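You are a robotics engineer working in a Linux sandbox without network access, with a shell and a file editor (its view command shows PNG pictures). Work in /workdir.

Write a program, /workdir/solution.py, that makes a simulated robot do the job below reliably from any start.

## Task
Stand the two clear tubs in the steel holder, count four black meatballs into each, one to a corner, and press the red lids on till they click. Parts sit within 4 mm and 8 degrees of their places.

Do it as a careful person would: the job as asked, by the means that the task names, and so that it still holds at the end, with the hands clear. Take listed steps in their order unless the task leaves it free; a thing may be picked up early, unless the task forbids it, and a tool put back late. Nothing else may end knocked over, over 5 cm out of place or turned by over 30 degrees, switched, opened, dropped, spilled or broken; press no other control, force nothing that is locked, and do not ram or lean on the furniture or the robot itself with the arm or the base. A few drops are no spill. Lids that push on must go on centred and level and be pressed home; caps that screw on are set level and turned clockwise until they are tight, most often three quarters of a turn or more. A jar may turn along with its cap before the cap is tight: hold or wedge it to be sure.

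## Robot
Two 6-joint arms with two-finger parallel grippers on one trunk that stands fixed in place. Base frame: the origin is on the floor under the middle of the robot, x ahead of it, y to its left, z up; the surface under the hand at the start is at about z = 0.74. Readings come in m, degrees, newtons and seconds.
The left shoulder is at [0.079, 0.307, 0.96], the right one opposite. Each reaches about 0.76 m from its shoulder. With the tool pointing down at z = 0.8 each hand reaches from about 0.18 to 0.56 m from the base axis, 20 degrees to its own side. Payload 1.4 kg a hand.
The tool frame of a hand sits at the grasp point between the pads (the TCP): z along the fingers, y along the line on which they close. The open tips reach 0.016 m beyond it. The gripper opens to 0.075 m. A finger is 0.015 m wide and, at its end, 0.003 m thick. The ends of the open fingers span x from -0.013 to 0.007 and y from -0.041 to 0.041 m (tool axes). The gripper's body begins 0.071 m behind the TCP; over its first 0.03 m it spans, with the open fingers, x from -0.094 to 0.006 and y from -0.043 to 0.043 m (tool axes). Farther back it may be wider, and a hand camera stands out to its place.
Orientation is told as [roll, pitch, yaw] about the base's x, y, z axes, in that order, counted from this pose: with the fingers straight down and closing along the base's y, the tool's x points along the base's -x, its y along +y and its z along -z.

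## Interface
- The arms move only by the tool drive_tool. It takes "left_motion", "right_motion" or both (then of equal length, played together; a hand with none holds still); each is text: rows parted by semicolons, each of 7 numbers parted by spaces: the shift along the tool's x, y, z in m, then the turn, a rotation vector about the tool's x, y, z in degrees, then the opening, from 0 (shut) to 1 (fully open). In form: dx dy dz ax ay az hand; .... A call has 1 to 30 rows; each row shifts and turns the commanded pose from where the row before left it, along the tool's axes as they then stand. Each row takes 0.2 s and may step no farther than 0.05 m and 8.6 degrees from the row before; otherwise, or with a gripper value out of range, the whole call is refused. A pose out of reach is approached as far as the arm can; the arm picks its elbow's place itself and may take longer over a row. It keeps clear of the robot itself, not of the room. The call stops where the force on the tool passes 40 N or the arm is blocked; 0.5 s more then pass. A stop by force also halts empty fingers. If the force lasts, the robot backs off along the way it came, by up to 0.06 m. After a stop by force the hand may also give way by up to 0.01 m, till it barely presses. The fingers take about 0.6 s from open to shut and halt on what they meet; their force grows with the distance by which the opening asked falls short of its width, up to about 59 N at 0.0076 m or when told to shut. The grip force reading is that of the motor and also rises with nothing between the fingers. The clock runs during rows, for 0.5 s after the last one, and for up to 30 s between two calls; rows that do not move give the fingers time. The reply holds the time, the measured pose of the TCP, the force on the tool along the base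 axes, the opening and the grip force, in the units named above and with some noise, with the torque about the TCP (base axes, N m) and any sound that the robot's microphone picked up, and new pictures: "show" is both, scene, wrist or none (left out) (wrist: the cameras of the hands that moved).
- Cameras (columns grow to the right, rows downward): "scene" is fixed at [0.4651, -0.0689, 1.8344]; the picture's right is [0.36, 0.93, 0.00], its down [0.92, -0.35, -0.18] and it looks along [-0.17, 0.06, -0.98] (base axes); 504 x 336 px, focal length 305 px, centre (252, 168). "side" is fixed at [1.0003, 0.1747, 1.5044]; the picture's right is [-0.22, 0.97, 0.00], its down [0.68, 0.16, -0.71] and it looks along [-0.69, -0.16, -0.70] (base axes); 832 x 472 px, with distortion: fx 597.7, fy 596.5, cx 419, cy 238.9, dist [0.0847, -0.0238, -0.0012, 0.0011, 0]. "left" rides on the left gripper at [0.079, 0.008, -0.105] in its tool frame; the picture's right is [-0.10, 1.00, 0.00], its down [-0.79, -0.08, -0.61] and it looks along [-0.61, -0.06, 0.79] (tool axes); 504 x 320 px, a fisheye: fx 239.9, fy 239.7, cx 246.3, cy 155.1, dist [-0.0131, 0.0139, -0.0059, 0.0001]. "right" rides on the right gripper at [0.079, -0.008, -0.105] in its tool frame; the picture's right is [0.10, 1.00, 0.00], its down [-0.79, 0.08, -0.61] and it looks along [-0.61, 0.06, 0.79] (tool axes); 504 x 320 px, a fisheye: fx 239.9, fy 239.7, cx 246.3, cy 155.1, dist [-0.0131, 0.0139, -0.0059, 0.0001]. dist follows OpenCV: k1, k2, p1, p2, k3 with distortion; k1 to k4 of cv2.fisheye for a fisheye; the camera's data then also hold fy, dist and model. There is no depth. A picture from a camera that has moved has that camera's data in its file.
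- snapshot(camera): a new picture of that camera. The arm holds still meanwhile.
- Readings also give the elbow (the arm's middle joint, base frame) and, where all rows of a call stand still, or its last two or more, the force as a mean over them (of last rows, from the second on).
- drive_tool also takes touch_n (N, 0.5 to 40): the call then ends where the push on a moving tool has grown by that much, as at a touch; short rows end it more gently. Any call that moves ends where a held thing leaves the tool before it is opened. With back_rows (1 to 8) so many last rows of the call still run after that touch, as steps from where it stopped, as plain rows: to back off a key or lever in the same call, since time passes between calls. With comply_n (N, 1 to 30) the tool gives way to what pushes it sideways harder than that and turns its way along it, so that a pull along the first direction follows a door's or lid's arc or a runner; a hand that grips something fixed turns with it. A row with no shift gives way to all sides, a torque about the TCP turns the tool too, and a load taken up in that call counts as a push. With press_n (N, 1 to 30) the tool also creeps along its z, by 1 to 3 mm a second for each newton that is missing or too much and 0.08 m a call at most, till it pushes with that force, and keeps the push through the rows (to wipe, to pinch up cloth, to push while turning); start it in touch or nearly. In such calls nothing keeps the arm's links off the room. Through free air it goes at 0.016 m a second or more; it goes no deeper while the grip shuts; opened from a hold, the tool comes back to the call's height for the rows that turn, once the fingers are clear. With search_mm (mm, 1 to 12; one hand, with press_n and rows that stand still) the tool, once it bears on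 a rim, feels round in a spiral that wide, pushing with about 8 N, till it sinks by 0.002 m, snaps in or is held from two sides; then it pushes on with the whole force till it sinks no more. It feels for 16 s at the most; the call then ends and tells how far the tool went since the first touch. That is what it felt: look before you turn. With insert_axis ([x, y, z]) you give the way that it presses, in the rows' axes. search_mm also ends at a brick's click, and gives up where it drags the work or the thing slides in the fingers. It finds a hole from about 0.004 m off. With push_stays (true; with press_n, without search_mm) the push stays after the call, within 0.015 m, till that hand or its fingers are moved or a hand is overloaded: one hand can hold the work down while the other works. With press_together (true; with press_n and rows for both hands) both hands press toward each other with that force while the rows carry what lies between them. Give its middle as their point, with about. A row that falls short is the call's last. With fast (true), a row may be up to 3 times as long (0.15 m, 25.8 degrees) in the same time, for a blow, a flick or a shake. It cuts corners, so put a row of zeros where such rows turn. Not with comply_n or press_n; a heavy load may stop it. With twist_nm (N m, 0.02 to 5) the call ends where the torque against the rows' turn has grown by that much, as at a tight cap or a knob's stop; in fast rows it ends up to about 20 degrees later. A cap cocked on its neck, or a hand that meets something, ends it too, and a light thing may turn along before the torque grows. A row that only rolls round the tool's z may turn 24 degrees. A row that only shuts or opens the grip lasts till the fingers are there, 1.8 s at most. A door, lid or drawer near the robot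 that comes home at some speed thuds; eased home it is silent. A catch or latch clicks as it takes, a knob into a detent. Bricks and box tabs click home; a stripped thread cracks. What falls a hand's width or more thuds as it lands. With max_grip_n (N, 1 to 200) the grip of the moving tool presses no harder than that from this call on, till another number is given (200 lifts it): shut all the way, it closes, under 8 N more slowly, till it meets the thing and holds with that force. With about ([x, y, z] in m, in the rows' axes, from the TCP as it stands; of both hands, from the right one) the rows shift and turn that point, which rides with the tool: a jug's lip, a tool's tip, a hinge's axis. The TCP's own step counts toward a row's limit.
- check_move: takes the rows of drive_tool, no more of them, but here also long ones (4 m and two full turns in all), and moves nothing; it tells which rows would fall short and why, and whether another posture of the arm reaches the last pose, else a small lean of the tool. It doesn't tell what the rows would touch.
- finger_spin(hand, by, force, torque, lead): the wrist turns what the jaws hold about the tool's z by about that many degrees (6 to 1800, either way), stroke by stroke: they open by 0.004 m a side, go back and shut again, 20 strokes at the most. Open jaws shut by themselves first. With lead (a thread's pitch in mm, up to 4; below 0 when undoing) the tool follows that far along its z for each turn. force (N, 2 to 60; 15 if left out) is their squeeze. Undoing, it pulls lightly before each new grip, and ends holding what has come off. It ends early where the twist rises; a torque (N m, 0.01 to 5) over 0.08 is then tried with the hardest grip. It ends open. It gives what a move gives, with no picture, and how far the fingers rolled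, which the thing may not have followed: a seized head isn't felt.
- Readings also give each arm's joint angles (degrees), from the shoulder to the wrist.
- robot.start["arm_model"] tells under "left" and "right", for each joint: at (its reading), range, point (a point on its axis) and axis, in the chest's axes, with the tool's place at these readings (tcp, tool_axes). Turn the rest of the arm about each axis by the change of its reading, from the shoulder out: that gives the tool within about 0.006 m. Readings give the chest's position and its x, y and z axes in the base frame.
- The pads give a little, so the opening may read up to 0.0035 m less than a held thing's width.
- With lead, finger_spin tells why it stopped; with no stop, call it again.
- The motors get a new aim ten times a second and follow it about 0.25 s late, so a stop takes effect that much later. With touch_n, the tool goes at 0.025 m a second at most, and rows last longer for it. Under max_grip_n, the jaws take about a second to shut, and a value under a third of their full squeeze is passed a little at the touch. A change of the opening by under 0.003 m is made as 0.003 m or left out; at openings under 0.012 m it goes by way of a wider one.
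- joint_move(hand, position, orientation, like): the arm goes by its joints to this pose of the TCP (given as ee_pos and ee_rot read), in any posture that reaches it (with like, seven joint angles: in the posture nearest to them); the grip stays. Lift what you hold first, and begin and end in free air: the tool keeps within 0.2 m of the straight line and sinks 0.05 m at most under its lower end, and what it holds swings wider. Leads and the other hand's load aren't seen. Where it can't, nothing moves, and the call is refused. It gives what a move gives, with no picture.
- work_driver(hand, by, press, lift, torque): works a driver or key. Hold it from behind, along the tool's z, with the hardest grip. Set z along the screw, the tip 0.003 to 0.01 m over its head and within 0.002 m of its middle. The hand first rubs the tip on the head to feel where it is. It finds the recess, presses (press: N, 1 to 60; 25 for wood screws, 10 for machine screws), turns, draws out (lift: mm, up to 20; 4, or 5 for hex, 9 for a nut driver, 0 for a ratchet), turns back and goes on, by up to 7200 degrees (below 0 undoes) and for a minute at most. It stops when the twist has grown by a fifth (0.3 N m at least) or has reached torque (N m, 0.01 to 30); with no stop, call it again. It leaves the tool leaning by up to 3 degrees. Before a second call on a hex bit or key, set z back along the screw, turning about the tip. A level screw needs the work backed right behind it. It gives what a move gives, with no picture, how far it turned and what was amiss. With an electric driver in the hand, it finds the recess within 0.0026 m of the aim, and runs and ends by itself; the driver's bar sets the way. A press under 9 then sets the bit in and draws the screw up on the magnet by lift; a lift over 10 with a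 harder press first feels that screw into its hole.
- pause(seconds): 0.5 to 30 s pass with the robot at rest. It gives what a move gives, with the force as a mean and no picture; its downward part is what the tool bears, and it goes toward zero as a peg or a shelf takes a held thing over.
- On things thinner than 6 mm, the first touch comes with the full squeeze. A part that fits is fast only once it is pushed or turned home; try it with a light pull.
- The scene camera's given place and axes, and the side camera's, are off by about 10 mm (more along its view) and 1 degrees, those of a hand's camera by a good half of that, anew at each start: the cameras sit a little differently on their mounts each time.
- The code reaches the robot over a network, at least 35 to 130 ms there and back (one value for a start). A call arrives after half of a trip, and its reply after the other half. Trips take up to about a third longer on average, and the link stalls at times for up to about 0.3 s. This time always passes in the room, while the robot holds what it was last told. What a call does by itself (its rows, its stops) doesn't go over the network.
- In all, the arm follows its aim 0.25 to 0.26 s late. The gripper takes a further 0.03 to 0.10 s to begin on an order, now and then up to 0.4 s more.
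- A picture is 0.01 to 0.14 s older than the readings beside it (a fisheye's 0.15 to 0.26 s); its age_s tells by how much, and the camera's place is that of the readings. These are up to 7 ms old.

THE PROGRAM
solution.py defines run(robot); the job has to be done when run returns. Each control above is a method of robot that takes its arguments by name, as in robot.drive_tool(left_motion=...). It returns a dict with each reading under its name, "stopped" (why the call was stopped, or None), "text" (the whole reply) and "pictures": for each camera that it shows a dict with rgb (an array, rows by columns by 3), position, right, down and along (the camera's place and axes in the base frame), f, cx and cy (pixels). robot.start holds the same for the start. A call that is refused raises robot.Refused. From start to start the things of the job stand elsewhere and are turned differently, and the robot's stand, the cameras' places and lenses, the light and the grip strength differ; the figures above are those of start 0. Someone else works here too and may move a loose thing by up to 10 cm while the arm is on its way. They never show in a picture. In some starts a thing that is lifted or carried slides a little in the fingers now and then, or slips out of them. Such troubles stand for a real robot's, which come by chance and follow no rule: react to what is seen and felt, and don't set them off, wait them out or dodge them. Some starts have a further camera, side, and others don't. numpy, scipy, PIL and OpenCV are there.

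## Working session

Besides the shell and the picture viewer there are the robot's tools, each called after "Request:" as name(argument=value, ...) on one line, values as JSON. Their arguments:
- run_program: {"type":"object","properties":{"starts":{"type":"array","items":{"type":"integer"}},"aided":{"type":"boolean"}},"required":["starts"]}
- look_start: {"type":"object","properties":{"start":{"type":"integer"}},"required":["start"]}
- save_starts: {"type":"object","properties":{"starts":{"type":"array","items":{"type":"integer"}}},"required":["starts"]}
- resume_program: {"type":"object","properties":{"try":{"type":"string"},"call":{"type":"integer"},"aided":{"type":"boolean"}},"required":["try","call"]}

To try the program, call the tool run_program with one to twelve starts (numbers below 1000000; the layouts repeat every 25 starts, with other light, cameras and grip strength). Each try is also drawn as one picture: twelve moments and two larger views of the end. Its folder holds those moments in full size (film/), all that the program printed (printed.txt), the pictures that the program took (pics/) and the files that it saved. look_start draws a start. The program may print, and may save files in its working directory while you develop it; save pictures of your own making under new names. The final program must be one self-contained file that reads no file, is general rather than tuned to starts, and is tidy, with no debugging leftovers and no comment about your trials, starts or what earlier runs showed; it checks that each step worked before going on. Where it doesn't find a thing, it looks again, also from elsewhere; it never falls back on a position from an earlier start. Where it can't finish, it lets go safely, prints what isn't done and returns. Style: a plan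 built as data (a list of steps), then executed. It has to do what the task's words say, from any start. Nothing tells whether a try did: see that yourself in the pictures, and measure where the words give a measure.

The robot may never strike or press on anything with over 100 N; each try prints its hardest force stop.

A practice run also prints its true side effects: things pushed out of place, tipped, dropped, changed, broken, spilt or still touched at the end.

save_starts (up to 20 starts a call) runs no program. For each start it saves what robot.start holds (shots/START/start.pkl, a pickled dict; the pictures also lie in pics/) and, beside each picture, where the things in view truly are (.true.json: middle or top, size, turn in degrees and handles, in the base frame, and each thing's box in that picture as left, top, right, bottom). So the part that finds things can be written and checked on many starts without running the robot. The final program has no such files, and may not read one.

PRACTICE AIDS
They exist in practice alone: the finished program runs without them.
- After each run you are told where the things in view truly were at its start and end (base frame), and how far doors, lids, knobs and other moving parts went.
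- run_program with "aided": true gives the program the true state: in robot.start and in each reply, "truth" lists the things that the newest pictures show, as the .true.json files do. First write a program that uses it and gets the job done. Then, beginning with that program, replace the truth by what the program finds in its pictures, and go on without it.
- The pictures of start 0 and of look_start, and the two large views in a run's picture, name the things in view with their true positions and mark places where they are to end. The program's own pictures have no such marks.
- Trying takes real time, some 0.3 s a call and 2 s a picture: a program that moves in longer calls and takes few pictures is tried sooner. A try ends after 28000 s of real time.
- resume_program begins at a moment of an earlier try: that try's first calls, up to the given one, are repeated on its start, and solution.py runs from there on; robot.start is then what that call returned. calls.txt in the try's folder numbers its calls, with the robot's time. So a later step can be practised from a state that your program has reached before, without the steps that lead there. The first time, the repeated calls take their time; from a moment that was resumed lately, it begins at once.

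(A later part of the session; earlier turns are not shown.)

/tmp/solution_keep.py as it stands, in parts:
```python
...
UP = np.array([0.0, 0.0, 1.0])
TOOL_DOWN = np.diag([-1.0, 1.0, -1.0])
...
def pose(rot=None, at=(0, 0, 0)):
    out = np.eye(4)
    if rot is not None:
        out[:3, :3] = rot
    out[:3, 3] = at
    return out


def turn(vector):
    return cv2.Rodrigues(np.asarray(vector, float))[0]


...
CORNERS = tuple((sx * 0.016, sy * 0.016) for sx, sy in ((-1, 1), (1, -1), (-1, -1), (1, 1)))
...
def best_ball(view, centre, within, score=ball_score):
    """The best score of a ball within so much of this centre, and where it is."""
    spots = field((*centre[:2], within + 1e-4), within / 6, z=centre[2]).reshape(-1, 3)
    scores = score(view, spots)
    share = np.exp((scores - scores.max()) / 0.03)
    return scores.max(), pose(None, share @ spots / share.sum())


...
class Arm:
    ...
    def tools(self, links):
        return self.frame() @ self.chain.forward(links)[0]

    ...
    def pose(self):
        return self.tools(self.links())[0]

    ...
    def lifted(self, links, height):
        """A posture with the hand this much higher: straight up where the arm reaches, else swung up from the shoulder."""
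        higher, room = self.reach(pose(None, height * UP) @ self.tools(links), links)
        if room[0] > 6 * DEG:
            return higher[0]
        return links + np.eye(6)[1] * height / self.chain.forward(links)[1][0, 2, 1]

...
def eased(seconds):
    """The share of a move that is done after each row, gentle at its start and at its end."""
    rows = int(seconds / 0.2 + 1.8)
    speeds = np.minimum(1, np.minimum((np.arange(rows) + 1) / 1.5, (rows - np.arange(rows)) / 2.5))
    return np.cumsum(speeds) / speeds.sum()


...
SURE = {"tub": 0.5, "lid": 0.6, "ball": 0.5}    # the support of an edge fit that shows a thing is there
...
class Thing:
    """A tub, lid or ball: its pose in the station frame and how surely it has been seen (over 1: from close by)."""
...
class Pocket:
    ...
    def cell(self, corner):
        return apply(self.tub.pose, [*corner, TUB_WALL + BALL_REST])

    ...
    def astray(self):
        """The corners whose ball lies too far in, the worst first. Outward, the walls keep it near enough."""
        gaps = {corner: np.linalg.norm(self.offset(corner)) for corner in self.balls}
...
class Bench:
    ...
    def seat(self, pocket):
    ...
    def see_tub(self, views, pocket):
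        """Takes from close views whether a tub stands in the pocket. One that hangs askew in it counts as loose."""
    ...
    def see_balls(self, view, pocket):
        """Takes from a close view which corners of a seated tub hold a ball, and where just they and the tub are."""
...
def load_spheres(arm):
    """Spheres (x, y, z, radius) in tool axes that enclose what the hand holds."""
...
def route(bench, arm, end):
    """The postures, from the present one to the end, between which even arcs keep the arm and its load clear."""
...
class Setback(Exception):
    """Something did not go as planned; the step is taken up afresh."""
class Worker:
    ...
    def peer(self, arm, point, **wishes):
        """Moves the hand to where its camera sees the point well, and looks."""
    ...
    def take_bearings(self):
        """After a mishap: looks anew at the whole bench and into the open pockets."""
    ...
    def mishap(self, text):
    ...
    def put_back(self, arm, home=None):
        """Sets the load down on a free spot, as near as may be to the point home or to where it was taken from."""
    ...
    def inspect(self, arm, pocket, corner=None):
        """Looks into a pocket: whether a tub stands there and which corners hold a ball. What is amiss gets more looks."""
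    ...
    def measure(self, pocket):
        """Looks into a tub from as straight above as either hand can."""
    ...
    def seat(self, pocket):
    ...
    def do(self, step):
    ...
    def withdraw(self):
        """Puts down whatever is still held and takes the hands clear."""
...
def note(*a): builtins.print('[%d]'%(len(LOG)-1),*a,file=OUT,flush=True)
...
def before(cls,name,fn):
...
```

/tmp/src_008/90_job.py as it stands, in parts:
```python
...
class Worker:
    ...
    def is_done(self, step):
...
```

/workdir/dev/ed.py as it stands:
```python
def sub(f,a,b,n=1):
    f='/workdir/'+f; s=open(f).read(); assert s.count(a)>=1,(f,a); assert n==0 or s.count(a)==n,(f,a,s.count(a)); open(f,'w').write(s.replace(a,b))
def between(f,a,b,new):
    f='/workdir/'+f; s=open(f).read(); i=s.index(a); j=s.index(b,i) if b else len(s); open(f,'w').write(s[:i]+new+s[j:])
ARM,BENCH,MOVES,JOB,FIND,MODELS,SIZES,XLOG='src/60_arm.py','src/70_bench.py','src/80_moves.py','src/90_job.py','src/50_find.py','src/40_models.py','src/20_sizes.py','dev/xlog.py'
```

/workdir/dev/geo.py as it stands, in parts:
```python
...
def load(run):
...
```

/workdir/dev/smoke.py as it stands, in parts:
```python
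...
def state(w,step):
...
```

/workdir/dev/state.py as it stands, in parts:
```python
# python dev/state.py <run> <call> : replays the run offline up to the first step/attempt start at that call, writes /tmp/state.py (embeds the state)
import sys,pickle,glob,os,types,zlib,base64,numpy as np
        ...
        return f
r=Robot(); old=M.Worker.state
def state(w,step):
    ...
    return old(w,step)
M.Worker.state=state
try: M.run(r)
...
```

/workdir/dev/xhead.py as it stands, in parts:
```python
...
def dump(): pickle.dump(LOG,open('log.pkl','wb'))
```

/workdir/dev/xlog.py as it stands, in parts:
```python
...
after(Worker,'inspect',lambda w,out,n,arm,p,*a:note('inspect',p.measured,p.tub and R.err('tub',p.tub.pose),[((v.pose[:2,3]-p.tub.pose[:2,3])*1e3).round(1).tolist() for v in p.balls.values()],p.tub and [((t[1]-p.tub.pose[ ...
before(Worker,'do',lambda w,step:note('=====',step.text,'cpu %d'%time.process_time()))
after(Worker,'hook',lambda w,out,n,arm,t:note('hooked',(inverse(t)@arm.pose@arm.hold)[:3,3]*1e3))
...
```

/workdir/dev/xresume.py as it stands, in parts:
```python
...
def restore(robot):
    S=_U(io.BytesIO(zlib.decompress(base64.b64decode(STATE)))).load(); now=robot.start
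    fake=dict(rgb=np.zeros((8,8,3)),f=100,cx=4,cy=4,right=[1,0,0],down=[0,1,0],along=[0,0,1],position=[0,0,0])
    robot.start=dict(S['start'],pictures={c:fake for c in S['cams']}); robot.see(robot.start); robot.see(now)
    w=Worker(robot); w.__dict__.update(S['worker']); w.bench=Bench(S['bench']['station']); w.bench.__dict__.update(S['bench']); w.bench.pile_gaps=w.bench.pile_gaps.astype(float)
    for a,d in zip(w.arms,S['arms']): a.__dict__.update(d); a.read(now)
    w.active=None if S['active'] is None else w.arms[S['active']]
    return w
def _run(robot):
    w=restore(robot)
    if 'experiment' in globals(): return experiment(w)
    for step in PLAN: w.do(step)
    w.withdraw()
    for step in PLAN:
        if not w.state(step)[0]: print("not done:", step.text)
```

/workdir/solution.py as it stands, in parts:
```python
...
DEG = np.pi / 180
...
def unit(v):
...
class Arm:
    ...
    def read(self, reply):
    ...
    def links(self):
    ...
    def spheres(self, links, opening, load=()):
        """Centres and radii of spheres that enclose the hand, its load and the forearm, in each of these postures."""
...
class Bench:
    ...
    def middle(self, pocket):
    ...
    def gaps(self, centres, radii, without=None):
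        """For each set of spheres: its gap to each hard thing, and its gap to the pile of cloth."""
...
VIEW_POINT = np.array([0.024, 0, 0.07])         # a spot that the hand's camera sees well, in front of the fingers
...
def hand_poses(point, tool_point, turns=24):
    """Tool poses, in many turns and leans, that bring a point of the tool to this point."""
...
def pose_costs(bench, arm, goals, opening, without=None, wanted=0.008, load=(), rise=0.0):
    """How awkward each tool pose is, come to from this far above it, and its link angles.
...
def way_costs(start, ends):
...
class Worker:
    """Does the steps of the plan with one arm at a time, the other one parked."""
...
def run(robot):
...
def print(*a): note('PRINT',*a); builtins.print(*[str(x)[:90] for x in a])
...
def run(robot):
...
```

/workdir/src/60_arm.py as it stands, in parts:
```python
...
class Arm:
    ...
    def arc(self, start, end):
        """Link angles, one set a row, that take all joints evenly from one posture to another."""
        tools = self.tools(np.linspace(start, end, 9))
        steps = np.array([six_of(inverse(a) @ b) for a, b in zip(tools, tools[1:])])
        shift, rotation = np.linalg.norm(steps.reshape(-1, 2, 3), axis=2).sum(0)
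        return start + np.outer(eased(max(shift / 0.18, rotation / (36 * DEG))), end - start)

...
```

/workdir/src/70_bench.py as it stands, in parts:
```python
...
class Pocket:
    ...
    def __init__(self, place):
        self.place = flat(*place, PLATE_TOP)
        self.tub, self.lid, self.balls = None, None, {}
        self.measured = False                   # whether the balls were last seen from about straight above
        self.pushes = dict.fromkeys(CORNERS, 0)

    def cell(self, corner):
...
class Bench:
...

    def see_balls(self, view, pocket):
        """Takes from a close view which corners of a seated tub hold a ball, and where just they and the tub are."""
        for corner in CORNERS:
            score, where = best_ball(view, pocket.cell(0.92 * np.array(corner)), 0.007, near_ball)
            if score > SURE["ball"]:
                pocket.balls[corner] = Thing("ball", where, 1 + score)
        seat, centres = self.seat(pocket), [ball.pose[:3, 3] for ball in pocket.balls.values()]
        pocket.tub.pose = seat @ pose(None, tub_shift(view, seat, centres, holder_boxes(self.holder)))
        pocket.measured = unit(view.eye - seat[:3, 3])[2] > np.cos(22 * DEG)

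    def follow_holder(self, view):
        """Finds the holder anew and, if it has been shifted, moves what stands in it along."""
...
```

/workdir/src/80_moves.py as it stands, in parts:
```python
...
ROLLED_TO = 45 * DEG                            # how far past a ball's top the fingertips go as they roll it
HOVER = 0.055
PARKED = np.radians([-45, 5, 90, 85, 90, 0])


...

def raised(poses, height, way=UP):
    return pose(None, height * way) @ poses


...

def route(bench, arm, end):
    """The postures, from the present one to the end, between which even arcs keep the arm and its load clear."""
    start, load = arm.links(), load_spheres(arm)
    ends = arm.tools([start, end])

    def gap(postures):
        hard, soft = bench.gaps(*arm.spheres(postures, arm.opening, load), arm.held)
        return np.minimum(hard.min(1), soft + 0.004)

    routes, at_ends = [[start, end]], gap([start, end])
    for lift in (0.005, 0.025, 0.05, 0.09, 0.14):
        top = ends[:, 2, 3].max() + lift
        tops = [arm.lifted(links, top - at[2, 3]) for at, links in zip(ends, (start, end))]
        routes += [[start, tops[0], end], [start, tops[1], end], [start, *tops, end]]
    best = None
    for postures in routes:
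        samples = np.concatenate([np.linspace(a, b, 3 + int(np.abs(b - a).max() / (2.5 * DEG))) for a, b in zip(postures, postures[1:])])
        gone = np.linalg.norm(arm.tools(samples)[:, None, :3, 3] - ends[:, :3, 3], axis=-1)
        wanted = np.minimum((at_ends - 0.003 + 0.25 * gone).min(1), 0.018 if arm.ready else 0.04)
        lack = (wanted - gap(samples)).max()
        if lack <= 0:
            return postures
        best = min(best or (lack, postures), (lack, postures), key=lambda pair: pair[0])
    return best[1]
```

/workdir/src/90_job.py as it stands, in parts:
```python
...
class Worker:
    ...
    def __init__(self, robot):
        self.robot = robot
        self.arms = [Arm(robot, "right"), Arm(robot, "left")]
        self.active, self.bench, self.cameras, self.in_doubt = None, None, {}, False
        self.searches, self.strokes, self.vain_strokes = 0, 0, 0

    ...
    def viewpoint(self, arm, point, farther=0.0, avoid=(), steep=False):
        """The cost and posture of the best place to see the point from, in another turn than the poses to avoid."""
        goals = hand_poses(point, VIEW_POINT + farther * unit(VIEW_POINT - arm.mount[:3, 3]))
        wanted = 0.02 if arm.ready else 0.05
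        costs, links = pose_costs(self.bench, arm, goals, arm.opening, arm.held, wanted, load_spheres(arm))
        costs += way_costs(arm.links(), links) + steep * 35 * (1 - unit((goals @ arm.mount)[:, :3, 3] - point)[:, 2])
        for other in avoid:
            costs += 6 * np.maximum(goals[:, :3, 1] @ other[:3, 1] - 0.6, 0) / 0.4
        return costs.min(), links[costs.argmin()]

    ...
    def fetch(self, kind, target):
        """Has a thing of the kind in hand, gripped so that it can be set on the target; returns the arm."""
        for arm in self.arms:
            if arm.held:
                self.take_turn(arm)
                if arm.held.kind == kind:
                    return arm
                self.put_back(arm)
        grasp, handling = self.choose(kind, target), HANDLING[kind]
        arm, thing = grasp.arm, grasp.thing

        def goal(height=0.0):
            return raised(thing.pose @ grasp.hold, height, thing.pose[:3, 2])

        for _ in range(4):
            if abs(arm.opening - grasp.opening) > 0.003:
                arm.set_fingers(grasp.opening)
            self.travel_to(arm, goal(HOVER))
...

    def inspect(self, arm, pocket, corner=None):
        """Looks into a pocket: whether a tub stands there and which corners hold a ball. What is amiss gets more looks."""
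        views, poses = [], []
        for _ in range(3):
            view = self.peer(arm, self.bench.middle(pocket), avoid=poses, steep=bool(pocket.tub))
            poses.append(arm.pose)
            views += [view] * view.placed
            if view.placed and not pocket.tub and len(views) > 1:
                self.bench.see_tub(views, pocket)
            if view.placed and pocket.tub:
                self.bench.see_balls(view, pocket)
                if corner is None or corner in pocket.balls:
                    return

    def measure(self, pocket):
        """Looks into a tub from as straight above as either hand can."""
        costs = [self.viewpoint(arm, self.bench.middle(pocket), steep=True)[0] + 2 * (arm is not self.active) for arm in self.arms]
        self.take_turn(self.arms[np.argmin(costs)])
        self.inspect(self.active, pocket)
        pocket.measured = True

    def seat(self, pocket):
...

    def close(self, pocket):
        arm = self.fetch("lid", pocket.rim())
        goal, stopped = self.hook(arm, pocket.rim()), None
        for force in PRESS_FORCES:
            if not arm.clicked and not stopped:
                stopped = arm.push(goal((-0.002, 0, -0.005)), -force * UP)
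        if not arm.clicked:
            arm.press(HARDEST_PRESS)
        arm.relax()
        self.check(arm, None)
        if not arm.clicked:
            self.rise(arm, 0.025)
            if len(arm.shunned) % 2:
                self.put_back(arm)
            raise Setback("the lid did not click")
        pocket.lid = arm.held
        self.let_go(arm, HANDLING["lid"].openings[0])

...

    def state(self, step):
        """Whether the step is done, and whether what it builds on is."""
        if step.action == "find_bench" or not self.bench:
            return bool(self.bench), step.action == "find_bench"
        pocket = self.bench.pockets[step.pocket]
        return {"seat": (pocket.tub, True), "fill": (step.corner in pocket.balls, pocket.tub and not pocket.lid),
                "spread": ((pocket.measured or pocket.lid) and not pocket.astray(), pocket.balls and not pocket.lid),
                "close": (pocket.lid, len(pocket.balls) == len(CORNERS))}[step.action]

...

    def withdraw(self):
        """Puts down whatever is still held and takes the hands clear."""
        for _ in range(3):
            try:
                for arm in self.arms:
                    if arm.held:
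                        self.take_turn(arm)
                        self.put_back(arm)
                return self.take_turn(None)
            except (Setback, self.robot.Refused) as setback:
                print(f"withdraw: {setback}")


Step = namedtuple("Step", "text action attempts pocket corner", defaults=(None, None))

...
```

```bash
cd /workdir/dev; cat > poke.py <<'E'
# python dev/poke.py <run> <method> <call> : replays offline until Worker.<method> is entered at or after the call, pickles worker -> /tmp/poke.pkl
import sys,pickle,glob,os,types,numpy as np
d=glob.glob('/workdir/runs/'+sys.argv[1])[0]; N=int(sys.argv[3])
LOG=pickle.load(open(d+'/log.pkl','rb'))[0]
os.makedirs('/tmp/smoke',exist_ok=True); os.chdir('/tmp/smoke')
M=types.ModuleType('oldsol'); sys.modules['oldsol']=M; exec(compile(open(d+'/solution.py').read(),'old','exec'),M.__dict__)
class Done(BaseException): pass
class Robot:
    class Refused(Exception): pass
    start=LOG[0][2]; n=0
    def __getattr__(s,name):
        def f(**k):
            s.n+=1; assert LOG[s.n][0]==name,(s.n,name)
            return LOG[s.n][2]
        return f
r=Robot(); old=getattr(M.Worker,sys.argv[2])
def hook(w,*a,**k):
    if r.n>=N:
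        w.robot=None
        for x in w.arms: x.robot=None
        pickle.dump((w,a,k),open('/tmp/poke.pkl','wb')); print('saved at',r.n); raise Done
    return old(w,*a,**k)
setattr(M.Worker,sys.argv[2],hook)
try: M.run(r)
except Done: pass
E
cat > unpoke.py <<'E'
from core import *
import core
class _U(pickle.Unpickler):
    def find_class(s,m,n): return getattr(core,n) if m=='oldsol' else super().find_class(m,n)
def unpoke(f='/tmp/poke.pkl'): return _U(open(f,'rb')).load()
E
OMP_NUM_THREADS=1 python poke.py '022_start613' measure 105; cat > t1.py <<'E'
from unpoke import *
W,a,k=unpoke(); B=W.bench; point=B.middle(a[0])
for arm in W.arms:
    g=hand_poses(point,VIEW_POINT); co,L=pose_costs(B,arm,g,arm.opening,None,.02)
    sl=np.degrees(np.arccos(unit((g@arm.mount)[:,:3,3]-point)[:,2])); w=way_costs(arm.links(),L)
    print(arm.hand,arm.errors[:6]/DEG)
    for s in np.unique(sl.round()):
        m=np.flatnonzero(sl.round()==s); b=m[(co+w)[m].argmin()]
        if np.isfinite(co[b]): print('  slant',s,'cost %.1f way %.1f'%(co[b],w[b]),L[b]/DEG,[x.min()*1e3 for x in B.gaps(*arm.spheres(L[b][None],arm.opening))])
E
python t1.py
```

```text
saved at 105
right [-0.46  0.67 -1.06  2.33 -1.84 -1.14]
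  slant 45.0 cost 15.6 way 0.4 [32.44 69.69 27.4  55.02 91.14  2.23] [np.float64(41.10361703008252), np.float64(146.9700988185839)]
  slant 52.0 cost 2.0 way 0.0 [32.58 54.01 60.44 30.65 91.48  2.19] [np.float64(39.202002719579895), np.float64(153.06207416828624)]
  slant 58.0 cost 2.7 way 0.2 [32.71 47.3  76.16 15.65 91.78  2.12] [np.float64(36.52766624760853), np.float64(158.06229705183046)]
  slant 63.0 cost 3.4 way 0.3 [32.82 43.49 86.59  4.04 92.04  2.03] [np.float64(34.14093546400722), np.float64(161.98727081135272)]
  slant 67.0 cost 4.0 way 0.4 [32.91 41.35 93.79 -5.03 92.25  1.94] [np.float64(32.21802545290899), np.float64(164.9595207023246)]
left [ 0.61  1.14 -3.14 -2.03 -0.55  1.  ]
  slant 52.0 cost 2.0 way 1.5 [28.51 56.77 54.87 33.76 88.47 -1.84] [np.float64(38.207428949727614), np.float64(118.68103616332705)]
  slant 58.0 cost 2.7 way 1.5 [28.41 49.31 72.03 18.06 88.22 -1.75] [np.float64(36.24877380913773), np.float64(118.60379244777714)]
  slant 63.0 cost 3.4 way 1.5 [28.31 45.16 83.04  6.2  88.01 -1.65] [np.float64(34.193411546016186), np.float64(118.49532828018157)]
  slant 67.0 cost 4.0 way 1.5 [28.24 42.83 90.55 -2.98 87.84 -1.56] [np.float64(32.608653743563146), np.float64(118.37673780694537)]Traceback (most recent call last):
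  File "old", line 2146, in do
  File "old", line 2063, in spread
  File "/workdir/dev/poke.py", line 21, in hook
    pickle.dump((w,a,k),open('/tmp/poke.pkl','wb')); print('saved at',r.n); raise Done
                                                                            ^^^^^^^^^^
Done

During handling of the above exception, another exception occurred:

Traceback (most recent call last):
  File "/workdir/dev/poke.py", line 24, in <module>
    try: M.run(r)
         ~~~~~^^^
  File "old", line 2273, in run
  File "old", line 2186, in run
  File "old", line 2236, in new
  File "old", line 2236, in new
  File "old", line 2147, in do
AttributeError: 'NoneType' object has no attribute 'Refused'
```

```bash
cd /workdir; grep -h -E "PRINT" runs/0{1,2}*/notes.txt | sed -E 's/^\[[0-9]+\] PRINT //; s/^[^:]*: //' | sort | uniq -c | sort -rn | head -30; grep -B4 -E "slipped out" runs/0*/notes.txt | cut -c1-230 | tail -80
```

```text
     31 the lid did not click
     17 the hand does not settle on its place
     17 a ball lies off its place
     13 the tub is not where it was seen
     12 the tub caught on the holder
      9 the ball is not where it was seen
      8 the ball slipped out
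      7 1.001333 is not a number from 0 to 1
      6 press the lid onto tub 2
      5 press the lid onto tub 1
      3 the place is out of reach with this grip
      3 stand tub 2 in the holder
      3 stand tub 1 in the holder
      3 put ball 4 into tub 2
      3 put ball 4 into tub 1
      3 put ball 3 into tub 2
      3 put ball 3 into tub 1
      3 put ball 2 into tub 2
      3 put ball 2 into tub 1
      3 put ball 1 into tub 2
      3 put ball 1 into tub 1
      3 a pose on the way is out of reach
      2 the lid is not where it was seen
      2 the fingers came down on the ball
      1 the tub does not stand in the holder
      1 the right hand does not get to its place
      1 the right arm stopped in row 9 (right hand): the arm was blocked (hand on something outside); the commanded pose is now the measured one
      1 the right arm stopped in row 4 (right hand): the force on the tool passed its limit at 40 N (the readings are from after the stop)
      1 the right arm stopped in row 3 (right hand): the force on the tool passed its limit at 40 N (the readings are from after the stop); the commanded pose is now the measured one
      1 the right arm stopped in row 3 (right hand): the arm was blocked; the commanded pose is now the measured one
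runs/012_start102/notes.txt-[132]   glide [ 0.3  0.3  0.2  0.2 -0.2 -0.1] F [ 3.7 -2.   0.2]
runs/012_start102/notes.txt-[132]   trim 0 True [ 0.3  0.3  0.2  0.2 -0.2 -0.1]
runs/012_start102/notes.txt-[133]   fingers 0.0 -> 31.8 8.1N
runs/012_start102/notes.txt-[133] look r 0.80/72 local [ 0.9  2.   0.2 -0.5  0.1  0.3] held err [ 3.2  4.9 -0.1] in [0.4 0.  8.9]
runs/012_start102/notes.txt:[134] PRINT put ball 4 into tub 2: the ball slipped out
--
runs/012_start102/notes.txt-[143]   glide [-1.8  1.5  1.6  0.4  0.3  0.2] F [ 1.5 -1.5  2.5]
runs/012_start102/notes.txt-[143]   trim 0 True [-1.8  1.5  1.6  0.4  0.3  0.2]
runs/012_start102/notes.txt-[144]   fingers 0.0 -> 28.4 4.1N
runs/012_start102/notes.txt-[144] look r 0.65/94 local [ 0.7 -0.5 -0.6 -0.2  0.2  0.1] held err [ 8.1  1.4 -2.2] in [-1.2 -0.4  7.8]
runs/012_start102/notes.txt:[145] PRINT put ball 4 into tub 2: the ball slipped out
--
runs/012_start126/notes.txt-[161]   glide [-0.7  0.4  0.7  0.4  0.3  0.2] F [0.2 0.4 1.7]
runs/012_start126/notes.txt-[161]   trim 0 True [-0.7  0.4  0.7  0.4  0.3  0.2]
runs/012_start126/notes.txt-[162]   fingers 0.0 -> 28.6 6.7N
runs/012_start126/notes.txt-[162] look r 0.63/137 local [ 0.6 -1.  -0.1  0.   0.1  0.4] held err [-0.1  0.8  1. ] in [0.9 0.3 6. ]
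runs/012_start126/notes.txt:[163] PRINT put ball 4 into tub 2: the ball slipped out
--
runs/012_start126/notes.txt-[179]   glide [-1.6 -0.3  1.9 -0.1  0.3 -0.1] F [-4.2  1.9 -0.4]
runs/012_start126/notes.txt-[179]   trim 0 True [-1.6 -0.3  1.9 -0.1  0.3 -0.1]
runs/012_start126/notes.txt-[180]   fingers 0.0 -> 25.5 7.7N
runs/012_start126/notes.txt-[180] look r 0.68/169 local [ 0.2 -0.4 -0.  -0.2  0.2  0.2] held err [14.4 -1.4 -0.5] in [-2.6  0.   7.8]
runs/012_start126/notes.txt:[181] PRINT put ball 4 into tub 2: the ball slipped out
--
runs/012_start126/notes.txt-[191]   glide [-7.   1.6  3.2  0.5  1.5  0.1] F [4.  0.  4.6]
runs/012_start126/notes.txt-[193]   trim 2 True [ 0.2 -0.5 -0.7  0.1 -0.1  0.1]
runs/012_start126/notes.txt-[194]   fingers 0.0 -> 28.2 6.9N
runs/012_start126/notes.txt-[194] look r 0.68/150 local [-0.5 -0.7  0.  -0.2  0.3  0.3] held err [-1.7 -0.1 -0.3] in [-1.7 -0.5  7.3]
runs/012_start126/notes.txt:[195] PRINT put ball 4 into tub 2: the ball slipped out
--
runs/017_start313/notes.txt-[271]   glide [ 0.1  0.5  0.8  0.   0.1 -0. ] F [-2.1  0.4  0.8]
runs/017_start313/notes.txt-[271]   trim 0 True [ 0.1  0.5  0.8  0.   0.1 -0. ]
runs/017_start313/notes.txt-[272]   fingers 0.0 -> 29.7 8.0N
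runs/017_start313/notes.txt-[272] look r 0.70/125 local [ 0.4  0.1 -0.3  0.3 -0.1  0.1] held err [-0.1  1.  -1. ] in [-1.6 -0.8 10.3]
runs/017_start313/notes.txt:[273] PRINT put ball 4 into tub 2: the ball slipped out
--
runs/017_start313/notes.txt-[283]   glide [ 2.5 -1.5 -2.8  0.1 -0.5 -0.1] F [-0.9  1.4  0.3]
runs/017_start313/notes.txt-[284]   trim 1 True [ 0.2 -1.2 -0.8  0.4 -0.1  0.1]
runs/017_start313/notes.txt-[285]   fingers 0.0 -> 28.4 6.4N
runs/017_start313/notes.txt-[285] look r 0.69/120 local [-0.5  0.9  0.9 -0.2  0.1 -0. ] held err [-0.8  2.   0. ] in [ 0.2 -2.1 10.8]
runs/017_start313/notes.txt:[286] PRINT put ball 4 into tub 2: the ball slipped out
--
runs/017_start313/notes.txt-[298]   glide [-0.2 -0.   0.9  0.4  0.  -0.1] F [-0.6  0.4 -0.5]
runs/017_start313/notes.txt-[298]   trim 0 True [-0.2 -0.   0.9  0.4  0.  -0.1]
runs/017_start313/notes.txt-[299]   fingers 0.0 -> 27.7 4.9N
runs/017_start313/notes.txt-[299] look r 0.69/129 local [ 0.6  1.1 -0.1  0.1  0.1  0.3] held err [-2.9  1.4 -2. ] in [-2.  -1.4 10.4]
runs/017_start313/notes.txt:[300] PRINT put ball 4 into tub 2: the ball slipped out
```

```bash
cd /workdir/dev; cat > e1.py <<'E'
from ed import *
# route
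between(MOVES,"def route(bench, arm, end):",None,'''def route(bench, arm, end):
    """The postures, from the present one to the end, between which even arcs keep the arm and its load clear."""
    start, load = arm.links(), load_spheres(arm)
    ends = arm.tools([start, end])

    def gap(postures):
        hard, soft = bench.gaps(*arm.spheres(postures, arm.opening, load), arm.held)
        return np.minimum(hard.min(1), soft + 0.004)

    def danger(postures):
        samples = np.concatenate([np.linspace(a, b, 3 + int(np.abs(b - a).max() / (2.5 * DEG))) for a, b in zip(postures, postures[1:])])
        gone = np.linalg.norm(arm.tools(samples)[:, None, :3, 3] - ends[:, :3, 3], axis=-1)
        wanted = np.minimum((at_ends - 0.003 + 0.4 * gone).min(1), WAY_CLEARANCE)
        return np.sum((np.maximum(wanted - gap(samples), 0) / np.maximum(wanted, 0.01)) ** 3)

    routes, at_ends = [[start, end]], gap([start, end])
    for lift in (0.005, 0.025, 0.05, 0.09, 0.14):
        top = ends[:, 2, 3].max() + lift
        tops = [arm.lifted(links, top - at[2, 3]) for at, links in zip(ends, (start, end))]
        routes += [[start, tops[0], end], [start, tops[1], end], [start, *tops, end]]
    dangers = []
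    for postures in routes:
        dangers.append(danger(postures) + 0.0002 * len(dangers))
        if dangers[-1] <= 0.0002 * len(routes):
            break
    return routes[np.argmin(dangers)]
''')
sub(MOVES,"HOVER = 0.055\n","HOVER = 0.055\nWAY_CLEARANCE = 0.045                           # on the move the soft arm dips well below its path\n")
sub(ARM,"eased(max(shift / 0.18, rotation / (36 * DEG)))","eased(max(shift / 0.14, rotation / (36 * DEG)))")
sub(MOVES,"def raised(poses,",'''def overhead_poses(arm, point):
    """Tool poses with the hand's camera straight above the point. Rolled on its side, the hand reaches farther."""
    rots = [turn([0, 0, k * np.pi / 12]) @ turn([roll * DEG, 0, 0]) @ turn([0, 17 * DEG, 0]) @ TOOL_DOWN
            for k in range(24) for roll in (-30, -15, 15, 30)]
    return np.array([pose(rot, point + 0.18 * UP - rot @ arm.mount[:3, 3]) for rot in rots])


def raised(poses,''')
sub(JOB,"""        wanted = 0.02 if arm.ready else 0.05
""","""        if steep:
            goals = np.r_[goals, overhead_poses(arm, point)]
        wanted = 0.02 if arm.ready else 0.05
""")
# inspection
between(JOB,"    def inspect(self, arm, pocket, corner=None):","    def measure(",'''    def inspect(self, arm, pocket, corner=None):
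        """Looks into a pocket: whether a tub stands there and which corners hold a ball. What is amiss gets more looks."""
        views, poses, seen = [], [], set()
        for _ in range(3):
            view = self.peer(arm, self.bench.middle(pocket), avoid=poses, steep=bool(pocket.tub))
            poses.append(arm.pose)
            views += [view] * view.placed
            if view.placed and not pocket.tub and len(views) > 1:
                self.bench.see_tub(views, pocket)
            if view.placed and pocket.tub:
                seen |= self.bench.see_balls(view, pocket)
                if seen >= {*pocket.balls, corner} - {None}:
                    return
        if len(views) < 2:
            raise self.mishap("the holder is not where it was seen")
        if set(pocket.balls) - seen:
            pocket.balls = {place: pocket.balls[place] for place in seen}
            pocket.tub = pocket.tub if seen else None
            raise self.mishap("a ball has gone from its corner")

''')
sub(JOB,'''    def close(self, pocket):
''','''    def recheck(self, pocket):
        self.measure(pocket)
        pocket.checked = True

    def close(self, pocket):
''')
sub(JOB,'''                self.put_back(arm)
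            raise Setback("the lid did not click")''','''                self.put_back(arm)
                pocket.checked = False
            raise Setback("the lid did not click")''')
between(JOB,"    def state(self, step):","    def withdraw(",'''    def is_done(self, step):
        if not self.bench or step.pocket is None:
            return bool(self.bench)
        pocket = self.bench.pockets[step.pocket]
        return {"seat": pocket.tub, "fill": step.corner in pocket.balls, "recheck": pocket.checked, "close": pocket.lid,
                "spread": (pocket.measured or pocket.lid) and not pocket.astray()}[step.action]

    def is_due(self, step):
        """Whether the step is not done though what it builds on is."""
        if not self.bench or step.pocket is None:
            return not self.bench and step.pocket is None
        pocket = self.bench.pockets[step.pocket]
        ready = step.action == "seat" or pocket.tub and not pocket.lid and step.balls in (None, len(pocket.balls))
        return ready and not self.is_done(step)

    def attempt(self, step):
        if step is not self.step:
            self.step, self.strokes = step, 0
            for arm in self.arms:
                arm.shunned = []
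        try:
            if self.in_doubt and self.bench:
                self.take_bearings()
            if self.is_due(step):
                arguments = [] if step.pocket is None else [self.bench.pockets[step.pocket]]
                getattr(self, step.action)(*arguments, *[step.corner] * bool(step.corner))
        except (Setback, self.robot.Refused) as setback:
            print(f"{step.text}: {setback}")
            if self.active:
                self.active.shunned.append(self.active.links())

''')
sub(JOB,"self.searches, self.strokes, self.vain_strokes = 0, 0, 0","self.step, self.searches, self.strokes, self.vain_strokes = None, 0, 0, 0")
between(JOB,'Step = namedtuple("Step"',None,'''# A step: what it is called, the worker's method, how often it is tried, its pocket, the corner that it fills
# and how many balls the tub must hold by then.
Step = namedtuple("Step", "text action attempts pocket corner balls", defaults=(None, None, None))


def filling(k):
    """The steps that fill tub k, diagonal by diagonal."""
    steps = []
    for n, corner in enumerate(CORNERS, 1):
        steps += [Step(f"put ball {n} into tub {k + 1}", "fill", 10, k, corner)]
        steps += [Step(f"see that {n} balls sit in the corners of tub {k + 1}", "spread", 7, k, balls=n)] * (n % 2 == 0)
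    return steps


def closing(k):
    return [Step(f"count the balls in tub {k + 1} once more", "recheck", 8, k, balls=len(CORNERS)),
            Step(f"press the lid onto tub {k + 1}", "close", 10, k, balls=len(CORNERS))]


PLAN = [Step("find the things", "find_bench", 5),
        *(Step(f"stand tub {k + 1} in the holder", "seat", 10, k) for k in (0, 1)),
        *filling(0), *filling(1), *closing(0), *closing(1)]


def execute(worker, plan):
    """Always takes up the first step that is due, so that what has come undone is done again."""
    left = {step: step.attempts for step in plan}
    while step := next((step for step in plan if left[step] and worker.is_due(step)), None):
        left[step] -= 1
        worker.attempt(step)
    worker.withdraw()
    for step in plan:
        if not worker.is_done(step):
            print("not done:", step.text)


def run(robot):
    execute(Worker(robot), PLAN)
''')
sub(BENCH,'''        self.measured = False                   # whether the balls were last seen from about straight above
''','''        self.measured = False                   # whether the balls were last seen from about straight above
        self.checked = False                    # whether they have been counted just before the lid goes on
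''')
between(BENCH,"    def see_balls(","        seat, centres =",'''    def see_balls(self, view, pocket):
        """Takes from a close view where just a seated tub and its balls are; returns the corners that show a ball."""
        seen = set()
        for corner in CORNERS:
            score, where = best_ball(view, pocket.cell(0.92 * np.array(corner)), 0.007, near_ball)
            if score > SURE["ball"] - 0.1 * (corner in pocket.balls):
                pocket.balls[corner] = Thing("ball", where, 1 + score)
                seen.add(corner)
''')
sub(BENCH,'''> np.cos(22 * DEG)
''','''> np.cos(22 * DEG)
        return seen
''')
sub(XLOG,"before(Worker,'do',lambda w,step:note('=====',step.text,'cpu %d'%time.process_time()))","before(Worker,'attempt',lambda w,step:note('=====',step.text,'cpu %d'%time.process_time()))")
between('dev/xresume.py',"    for step in PLAN: w.do(step)",None,"    execute(w,PLAN)\n")
sub('dev/xresume.py',"    w.active=None","    for p in w.bench.pockets: p.__dict__.setdefault('checked',False)\n    w.step=None\n    w.active=None")
sub('dev/state.py',"r=Robot(); old=M.Worker.state","r=Robot(); NAME='state' if hasattr(M.Worker,'state') else 'attempt'; old=getattr(M.Worker,NAME)")
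sub('dev/state.py',"M.Worker.state=state","setattr(M.Worker,NAME,state)")
E
python e1.py; grep -n "def fit_edges" -A3 ../src/30_view.py; cat smoke.py
```

```text
201:def fit_edges(view, model, seen, doubt, boxes=(), mask=None, tries=60):
202-    """Fits a rigid model to a picture.
203-
204-    model(eye) lists its edges, seen is its guessed pose in the camera's frame and doubt the covariance of that
# replays the nearest logged reply: only to shake out Python errors
import sys,pickle,glob,runpy,os,numpy as np
from scipy.spatial.transform import Rotation as Ro
LOG=pickle.load(open(glob.glob('/workdir/runs/'+sys.argv[1])[0]+'/log.pkl','rb'))[0]; N=int(sys.argv[2])
D=np.diag([-1.,1,-1])
def T(r,h): return np.array(r[h+'_ee_pos']),Ro.from_euler('xyz',r[h+'_ee_rot'],degrees=True).as_matrix()@D
class Done(BaseException): pass
class Robot:
    class Refused(Exception): pass
    start=LOG[0][2]; n=0
    def __init__(s): s.c={h:T(s.start,h) for h in('left','right')}; s.L={h:[(T(r,h),r) for n,k,r in LOG[:185] if h+'_motion' in k] for h in s.c}; s.w={'left':.075,'right':.075}
    def joint_move(s,hand,position,orientation,like):
        s.c[hand]=np.array(position),Ro.from_euler('xyz',orientation,degrees=True).as_matrix()@D; return s.start
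    def snapshot(s,camera): return [r for n,k,r in LOG if n=='snapshot' and k['camera']==camera][0]
    def drive_tool(s,**k):
        s.n+=1
        if s.n>N: raise Done
        h='left' if 'left_motion' in k else 'right'; p,R=s.c[h]
        for row in k[h+'_motion'].split(';'):
            v=np.array(row.split(),float); assert np.isfinite(v).all() and np.linalg.norm(v[:3])<=.05 and np.linalg.norm(v[3:6])<=8.6; p=p+R@v[:3]; R=R@Ro.from_rotvec(v[3:6],degrees=True).as_matrix()
        s.c[h]=p,R
        C=[x for x in s.L[h] if 'show' not in k or h in x[1]['pictures']] or [((p,R),s.start)]
        t,r=min(C,key=lambda x:np.linalg.norm(x[0][0]-p)+.03*np.linalg.norm(x[0][1]-R)+abs(x[1][h+'_gripper_width']-v[6]*.075)*(1 if v[6] else 0)+(0.03*(x[1][h+'_grasp_force']<3) if not v[6] else 0))
        if 'max_grip_n' in k: s.w[h]={12:.0655,5:.0275,30:.021}.get(k['max_grip_n'],v[6]*.075)
        return dict(r,stopped=None,heard='click' if 'press_n' in k else None,**{h+'_gripper_width':s.w[h]})
os.makedirs('/tmp/smoke',exist_ok=True); os.chdir('/tmp/smoke')
sys.path.insert(0,'/workdir'); import solution as G
def bring(w,arm,goal,within): w.travel_to(arm,goal()); w.look(arm); arm.trim(goal(),within,1)
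G.Worker.bring=bring; G.Worker.expect=lambda *a:None; G.PLAN=[s._replace(attempts=1) for s in G.PLAN]; _st=G.Worker.state
def state(w,step):
    if step.action in('fill','close'):
        p=w.bench.pockets[step.pocket]; p.tub=p.tub or G.Thing('tub',w.bench.seat(p),2.); return (False,True) if step.pocket==0 and step.corner in(None,G.CORNERS[0]) else (True,True)
    return _st(w,step)
G.Worker.state=state
try: G.run(Robot())
except Done: print('cut')
```

```bash
cd /workdir/dev; cat > e2.py <<'E'
from ed import *
between(MOVES,"    dangers = []\n",None,'''    costs = []
    for postures in routes:
        costs.append(danger(postures) + 0.002 * len(costs))
        if min(costs) <= 0.002 * len(costs):
            break
    return routes[np.argmin(costs)]
''')
between('dev/smoke.py',"_st=G.Worker.state",None,'''_st=G.Worker.is_due
def is_due(w,step):
    if w.bench and step.action in('fill','close','recheck','spread'):
        p=w.bench.pockets[step.pocket]; p.tub=p.tub or G.Thing('tub',w.bench.seat(p),2.); return step.pocket==0 and step.corner in(None,G.CORNERS[0])
    return _st(w,step)
G.Worker.is_due=is_due
try: G.run(Robot())
except Done: print('cut')
''')
open('/workdir/dev/xlog.py','a').write('''
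_route=route
def route(bench,arm,end):
    p=_route(bench,arm,end); s=np.concatenate([np.linspace(a,b,20) for a,b in zip(p,p[1:])]); h,so=bench.gaps(*arm.spheres(s,arm.opening,load_spheres(arm)),arm.held); h=h.min(1)
    P=arm.tools(s)[:,:3,3]; far=np.minimum(np.linalg.norm(P-P[0],axis=1),np.linalg.norm(P-P[-1],axis=1))>.06
    note('  route z',(arm.tools(p)[:,2,3]*1e3).round(),'ends',h[[0,-1]]*1e3,'least %.0f mid %.0f soft %.0f'%(h.min()*1e3,h[far].min()*1e3 if far.any() else 99,so.min()*1e3)); return p
''')
E
python e2.py; cd ..; dev/mk dev/xlog.py; OMP_NUM_THREADS=1 python dev/smoke.py '008*' 110; grep -E "route|Trace" /tmp/smoke/notes.txt | head -40
```

```text
stand tub 1 in the holder: the tub caught on the holder
stand tub 2 in the holder: the tub caught on the holder
see that 2 balls sit in the corners of tub 1: a ball lies off its place
see that 4 balls sit in the corners of tub 1: a ball lies off its place
cut
[8]   route z [272. 188.] ends [145.7 152.1] least 146 mid 158 soft 231
[11]   route z [192. 166.] ends [155.3 131.9] least 132 mid 99 soft 185
[12]   route z [165. 136.] ends [131.  91.] least 91 mid 99 soft 185
[13]   route z [134.  86.] ends [89.2 36.7] least 37 mid 99 soft 192
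[18]   route z [ 68. 131. 131.  81.] ends [15.   9.3] least 9 mid 47 soft 96
[25]   route z [ 70. 134. 133.  83.] ends [-0.  25.4] least -0 mid 51 soft 92
[30]   route z [ 85. 102.] ends [19.3 36.7] least 19 mid 99 soft 194
[35]   route z [ 68. 106. 106.  81.] ends [14.7  9.3] least 9 mid 34 soft 182
[42]   route z [ 73. 108. 108.  83.] ends [-1.  25.3] least -1 mid 31 soft 180
[48]   route z [69. 84. 84. 79.] ends [41.1 40.6] least 41 mid 48 soft 182
[63]   route z [ 59. 111. 111.  61.] ends [6.9 1.9] least 2 mid 22 soft 106
[67]   route z [69. 89.] ends [15.7 31.3] least 16 mid 99 soft 117
[68]   route z [ 89. 114. 114.  89.] ends [31.7 31.4] least 31 mid 99 soft 124
[71]   route z [94. 41.] ends [37.   2.4] least 2 mid 99 soft 102
[78]   route z [89. 94. 89.] ends [40.  31.5] least 31 mid 99 soft 128
[80]   route z [95. 41.] ends [37.3  2.3] least 2 mid 99 soft 102
[87]   route z [89. 94. 89.] ends [40.  31.5] least 31 mid 99 soft 128
[88]   route z [94. 89.] ends [36.9 31.5] least 32 mid 99 soft 140
[90]   route z [94. 99. 84.] ends [37.2 43.5] least 37 mid 49 soft 120
[91]   route z [85. 84.] ends [44.1 43.5] least 43 mid 99 soft 292
[92]   route z [85. 84.] ends [44.  43.5] least 43 mid 99 soft 292
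[93]   route z [85. 84.] ends [44.  43.5] least 43 mid 99 soft 292
[108]   route z [ 64. 123. 123.  98.] ends [18.5  7.1] least 7 mid 44 soft 109
```

Request:
run_program(starts=[613,611,633,615,623], aided=true)

```text
start 613: the program ran to its end; ended at 1214 s after 380 calls; force stops 0; side effects: none; picture: runs/025_start613/film.png
truly, at the start (base frame, m): portion tub middle [0.491, 0.117, 0.767], turned -135.0 degrees; boiled meatball middle [0.662, -0.119, 0.764], turned -7.0 degrees; boiled meatball middle [0.595, 0.108, 0.763], turned -16.0 degrees; boiled meatball middle [0.484, -0.142, 0.763], turned -46.0 degrees; boiled meatball middle [0.645, 0.109, 0.753], turned -144.0 degrees; portion tub middle [0.427, 0.032, 0.767], turned 32.0 degrees; boiled meatball middle [0.431, -0.104, 0.763], turned -129.0 degrees; boiled meatball middle [0.605, -0.073, 0.764], turned 124.0 degrees; boiled meatball middle [0.574, -0.139, 0.764], turned 1.0 degrees; boiled meatball middle [0.575, 0.172, 0.752], turned 96.0 degrees; tub lid middle [0.363, -0.069, 0.762], turned -135.0 degrees; tub lid middle [0.521, -0.221, 0.762], turned 1.0 degrees; tub holder middle [0.535, -0.012, 0.759], turned -135.0 degrees; grey work board middle [0.513, -0.046, 0.753], turned -135.0 degrees
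truly, at the end (base frame, m): portion tub middle [0.575, 0.017, 0.775], turned 135.0 degrees; boiled meatball middle [0.507, -0.028, 0.773], turned 3.0 degrees; boiled meatball middle [0.532, -0.05, 0.773], turned -38.0 degrees; boiled meatball middle [0.554, 0.017, 0.773], turned -120.0 degrees; boiled meatball middle [0.484, -0.052, 0.773], turned -177.0 degrees; portion tub middle [0.507, -0.051, 0.775], turned 45.0 degrees; boiled meatball middle [0.578, 0.04, 0.773], turned 143.0 degrees; boiled meatball middle [0.508, -0.072, 0.773], turned 148.0 degrees; boiled meatball middle [0.597, 0.017, 0.773], turned -30.0 degrees; boiled meatball middle [0.574, -0.006, 0.772], turned 94.0 degrees; tub lid middle [0.507, -0.051, 0.798], turned -135.0 degrees; tub lid middle [0.575, 0.017, 0.798], turned 45.0 degrees
stand tub 1 in the holder: the tub slipped out
see that 2 balls sit in the corners of tub 2: a ball lies off its place

start 611: the program ran to its end; ended at 1616 s after 451 calls; force stops 0; side effects: none; picture: runs/025_start611/film.png
truly, at the start (base frame, m): portion tub middle [0.456, 0.152, 0.767], turned -135.0 degrees; boiled meatball middle [0.582, -0.053, 0.764], turned 78.0 degrees; boiled meatball middle [0.506, 0.233, 0.753], turned -88.0 degrees; boiled meatball middle [0.561, -0.148, 0.764], turned -140.0 degrees; boiled meatball middle [0.398, 0.043, 0.763], turned -27.0 degrees; portion tub middle [0.354, 0.102, 0.767], turned -119.0 degrees; boiled meatball middle [0.728, -0.099, 0.751], turned -20.0 degrees; boiled meatball middle [0.499, -0.221, 0.763], turned 141.0 degrees; boiled meatball middle [0.751, -0.025, 0.753], turned 34.0 degrees; boiled meatball middle [0.468, -0.174, 0.763], turned -111.0 degrees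; tub lid middle [0.327, -0.033, 0.762], turned -135.0 degrees; tub lid middle [0.419, -0.125, 0.762], turned -135.0 degrees; tub holder middle [0.5, 0.023, 0.759], turned -135.0 degrees; grey work board middle [0.477, -0.011, 0.753], turned -135.0 degrees; red t-shirt middle [0.703, 0.219, 0.784], its own corners (two of the hem, then the upper outer ends) [[0.642, 0.146, 0.743], [0.697, 0.239, 0.742], [0.737, 0.07, 0.752], [0.612, 0.212, 0.741]], the middle of its top edge [0.804, 0.274, 0.745], 12% lying open
truly, at the end (base frame, m): portion tub middle [0.54, 0.05, 0.775], turned -135.0 degrees; boiled meatball middle [0.538, 0.028, 0.773], turned 106.0 degrees; boiled meatball middle [0.516, 0.048, 0.773], turned -63.0 degrees; boiled meatball middle [0.452, -0.015, 0.772], turned -127.0 degrees; boiled meatball middle [0.564, 0.049, 0.773], turned 55.0 degrees; portion tub middle [0.473, -0.016, 0.775], turned -135.0 degrees; boiled meatball middle [0.473, 0.006, 0.773], turned -36.0 degrees; boiled meatball middle [0.494, -0.015, 0.773], turned -60.0 degrees; boiled meatball middle [0.473, -0.041, 0.772], turned 11.0 degrees; boiled meatball middle [0.539, 0.073, 0.773], turned -19.0 degrees; tub lid middle [0.54, 0.05, 0.798], turned -135.0 degrees; tub lid middle [0.473, -0.016, 0.798], turned -135.0 degrees
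see that 2 balls sit in the corners of tub 1: a ball lies off its place
see that 2 balls sit in the corners of tub 1: a ball lies off its place
see that 2 balls sit in the corners of tub 1: a ball lies off its place
see that 2 balls sit in the corners of tub 1: a ball lies off its place

start 633: the program ran to its end; ended at 762 s after 252 calls; force stops 0; side effects: none; picture: runs/025_start633/film.png
truly, at the start (base frame, m): portion tub middle [0.421, 0.032, 0.767], turned 56.0 degrees; boiled meatball middle [0.64, -0.014, 0.751], turned 44.0 degrees; boiled meatball middle [0.602, -0.174, 0.764], turned 6.0 degrees; boiled meatball middle [0.465, -0.031, 0.763], turned 97.0 degrees; boiled meatball middle [0.496, -0.327, 0.763], turned -9.0 degrees; portion tub middle [0.35, -0.056, 0.767], turned 2.0 degrees; boiled meatball middle [0.67, -0.165, 0.764], turned 158.0 degrees; boiled meatball middle [0.611, -0.243, 0.764], turned -75.0 degrees; boiled meatball middle [0.426, -0.225, 0.763], turned 47.0 degrees; boiled meatball middle [0.564, -0.272, 0.764], turned -33.0 degrees; tub lid middle [0.327, -0.175, 0.762], turned -135.0 degrees; tub lid middle [0.379, -0.277, 0.762], turned -132.0 degrees; grey work board middle [0.477, -0.152, 0.753], turned -135.0 degrees; tub holder middle [0.5, -0.118, 0.759], turned -135.0 degrees
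truly, at the end (base frame, m): portion tub middle [0.539, -0.089, 0.775], turned 45.0 degrees; boiled meatball middle [0.473, -0.179, 0.773], turned 25.0 degrees; boiled meatball middle [0.497, -0.158, 0.773], turned 39.0 degrees; boiled meatball middle [0.517, -0.088, 0.773], turned 100.0 degrees; boiled meatball middle [0.54, -0.066, 0.773], turned 7.0 degrees; portion tub middle [0.473, -0.158, 0.775], turned -45.0 degrees; boiled meatball middle [0.475, -0.134, 0.773], turned 159.0 degrees; boiled meatball middle [0.45, -0.157, 0.773], turned -63.0 degrees; boiled meatball middle [0.54, -0.112, 0.773], turned 49.0 degrees; boiled meatball middle [0.562, -0.089, 0.773], turned -4.0 degrees; tub lid middle [0.539, -0.089, 0.798], turned -135.0 degrees; tub lid middle [0.473, -0.158, 0.798], turned -135.0 degrees

start 615: the program ran to its end; ended at 1271 s after 372 calls; force stops 0; side effects: none; picture: runs/025_start615/film.png
truly, at the start (base frame, m): portion tub middle [0.411, 0.141, 0.767], turned -100.0 degrees; boiled meatball middle [0.562, -0.058, 0.764], turned 67.0 degrees; boiled meatball middle [0.663, -0.116, 0.753], turned 84.0 degrees; boiled meatball middle [0.53, -0.099, 0.764], turned -97.0 degrees; boiled meatball middle [0.494, -0.134, 0.764], turned -42.0 degrees; portion tub middle [0.303, 0.042, 0.767], turned 50.0 degrees; boiled meatball middle [0.569, 0.057, 0.763], turned 46.0 degrees; boiled meatball middle [0.375, 0.018, 0.763], turned -163.0 degrees; boiled meatball middle [0.715, -0.055, 0.753], turned 53.0 degrees; boiled meatball middle [0.449, -0.256, 0.763], turned 171.0 degrees; tub lid middle [0.292, -0.069, 0.762], turned -135.0 degrees; tub lid middle [0.384, -0.161, 0.762], turned -135.0 degrees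; grey work board middle [0.442, -0.046, 0.753], turned -135.0 degrees; tub holder middle [0.465, -0.012, 0.759], turned -135.0 degrees; red t-shirt middle [0.668, 0.183, 0.784], its own corners (two of the hem, then the upper outer ends) [[0.607, 0.111, 0.743], [0.662, 0.204, 0.742], [0.702, 0.035, 0.752], [0.577, 0.177, 0.741]], the middle of its top edge [0.769, 0.239, 0.745], 12% lying open
truly, at the end (base frame, m): portion tub middle [0.505, 0.016, 0.775], turned -135.0 degrees; boiled meatball middle [0.416, -0.053, 0.773], turned 97.0 degrees; boiled meatball middle [0.438, -0.028, 0.773], turned 133.0 degrees; boiled meatball middle [0.504, -0.008, 0.773], turned -64.0 degrees; boiled meatball middle [0.461, -0.052, 0.773], turned -30.0 degrees; portion tub middle [0.438, -0.052, 0.775], turned 45.0 degrees; boiled meatball middle [0.483, 0.015, 0.773], turned 31.0 degrees; boiled meatball middle [0.529, 0.017, 0.773], turned -120.0 degrees; boiled meatball middle [0.438, -0.076, 0.771], turned -18.0 degrees; boiled meatball middle [0.506, 0.041, 0.773], turned 105.0 degrees; tub lid middle [0.438, -0.052, 0.798], turned -135.0 degrees; tub lid middle [0.505, 0.016, 0.798], turned 135.0 degrees
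put ball 2 into tub 2: the holder is not where it was seen
put ball 3 into tub 2: the fingers missed the ball
see that 4 balls sit in the corners of tub 2: a ball lies off its place

start 623: the program ran to its end; ended at 1962 s after 531 calls; force stops 0; side effects: none; picture: runs/025_start623/film.png
truly, at the start (base frame, m): portion tub middle [0.431, 0.04, 0.767], turned -62.0 degrees; boiled meatball middle [0.717, -0.084, 0.751], turned -123.0 degrees; boiled meatball middle [0.563, -0.184, 0.764], turned -141.0 degrees; boiled meatball middle [0.565, -0.297, 0.764], turned -77.0 degrees; boiled meatball middle [0.53, -0.24, 0.764], turned -42.0 degrees; portion tub middle [0.354, -0.067, 0.767], turned 31.0 degrees; boiled meatball middle [0.509, -0.354, 0.763], turned -75.0 degrees; boiled meatball middle [0.633, -0.177, 0.764], turned 41.0 degrees; boiled meatball middle [0.719, -0.207, 0.753], turned 117.0 degrees; boiled meatball middle [0.478, -0.314, 0.763], turned 64.0 degrees; tub lid middle [0.327, -0.175, 0.762], turned -135.0 degrees; tub lid middle [0.406, -0.256, 0.762], turned -111.0 degrees; grey work board middle [0.477, -0.152, 0.753], turned -135.0 degrees; tub holder middle [0.5, -0.118, 0.759], turned -135.0 degrees
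truly, at the end (base frame, m): portion tub middle [0.473, -0.158, 0.775], turned 135.0 degrees; boiled meatball middle [0.472, -0.18, 0.773], turned -107.0 degrees; boiled meatball middle [0.541, -0.112, 0.773], turned -124.0 degrees; boiled meatball middle [0.45, -0.157, 0.773], turned -64.0 degrees; boiled meatball middle [0.542, -0.068, 0.773], turned 49.0 degrees; portion tub middle [0.54, -0.09, 0.775], turned 45.0 degrees; boiled meatball middle [0.562, -0.09, 0.773], turned -66.0 degrees; boiled meatball middle [0.498, -0.159, 0.773], turned 92.0 degrees; boiled meatball middle [0.476, -0.136, 0.771], turned -141.0 degrees; boiled meatball middle [0.518, -0.091, 0.773], turned 71.0 degrees; tub lid middle [0.473, -0.158, 0.798], turned -135.0 degrees; tub lid middle [0.54, -0.09, 0.798], turned -45.0 degrees
put ball 4 into tub 2: the ball is not where it was seen
put ball 4 into tub 2: the ball is not where it was seen
```

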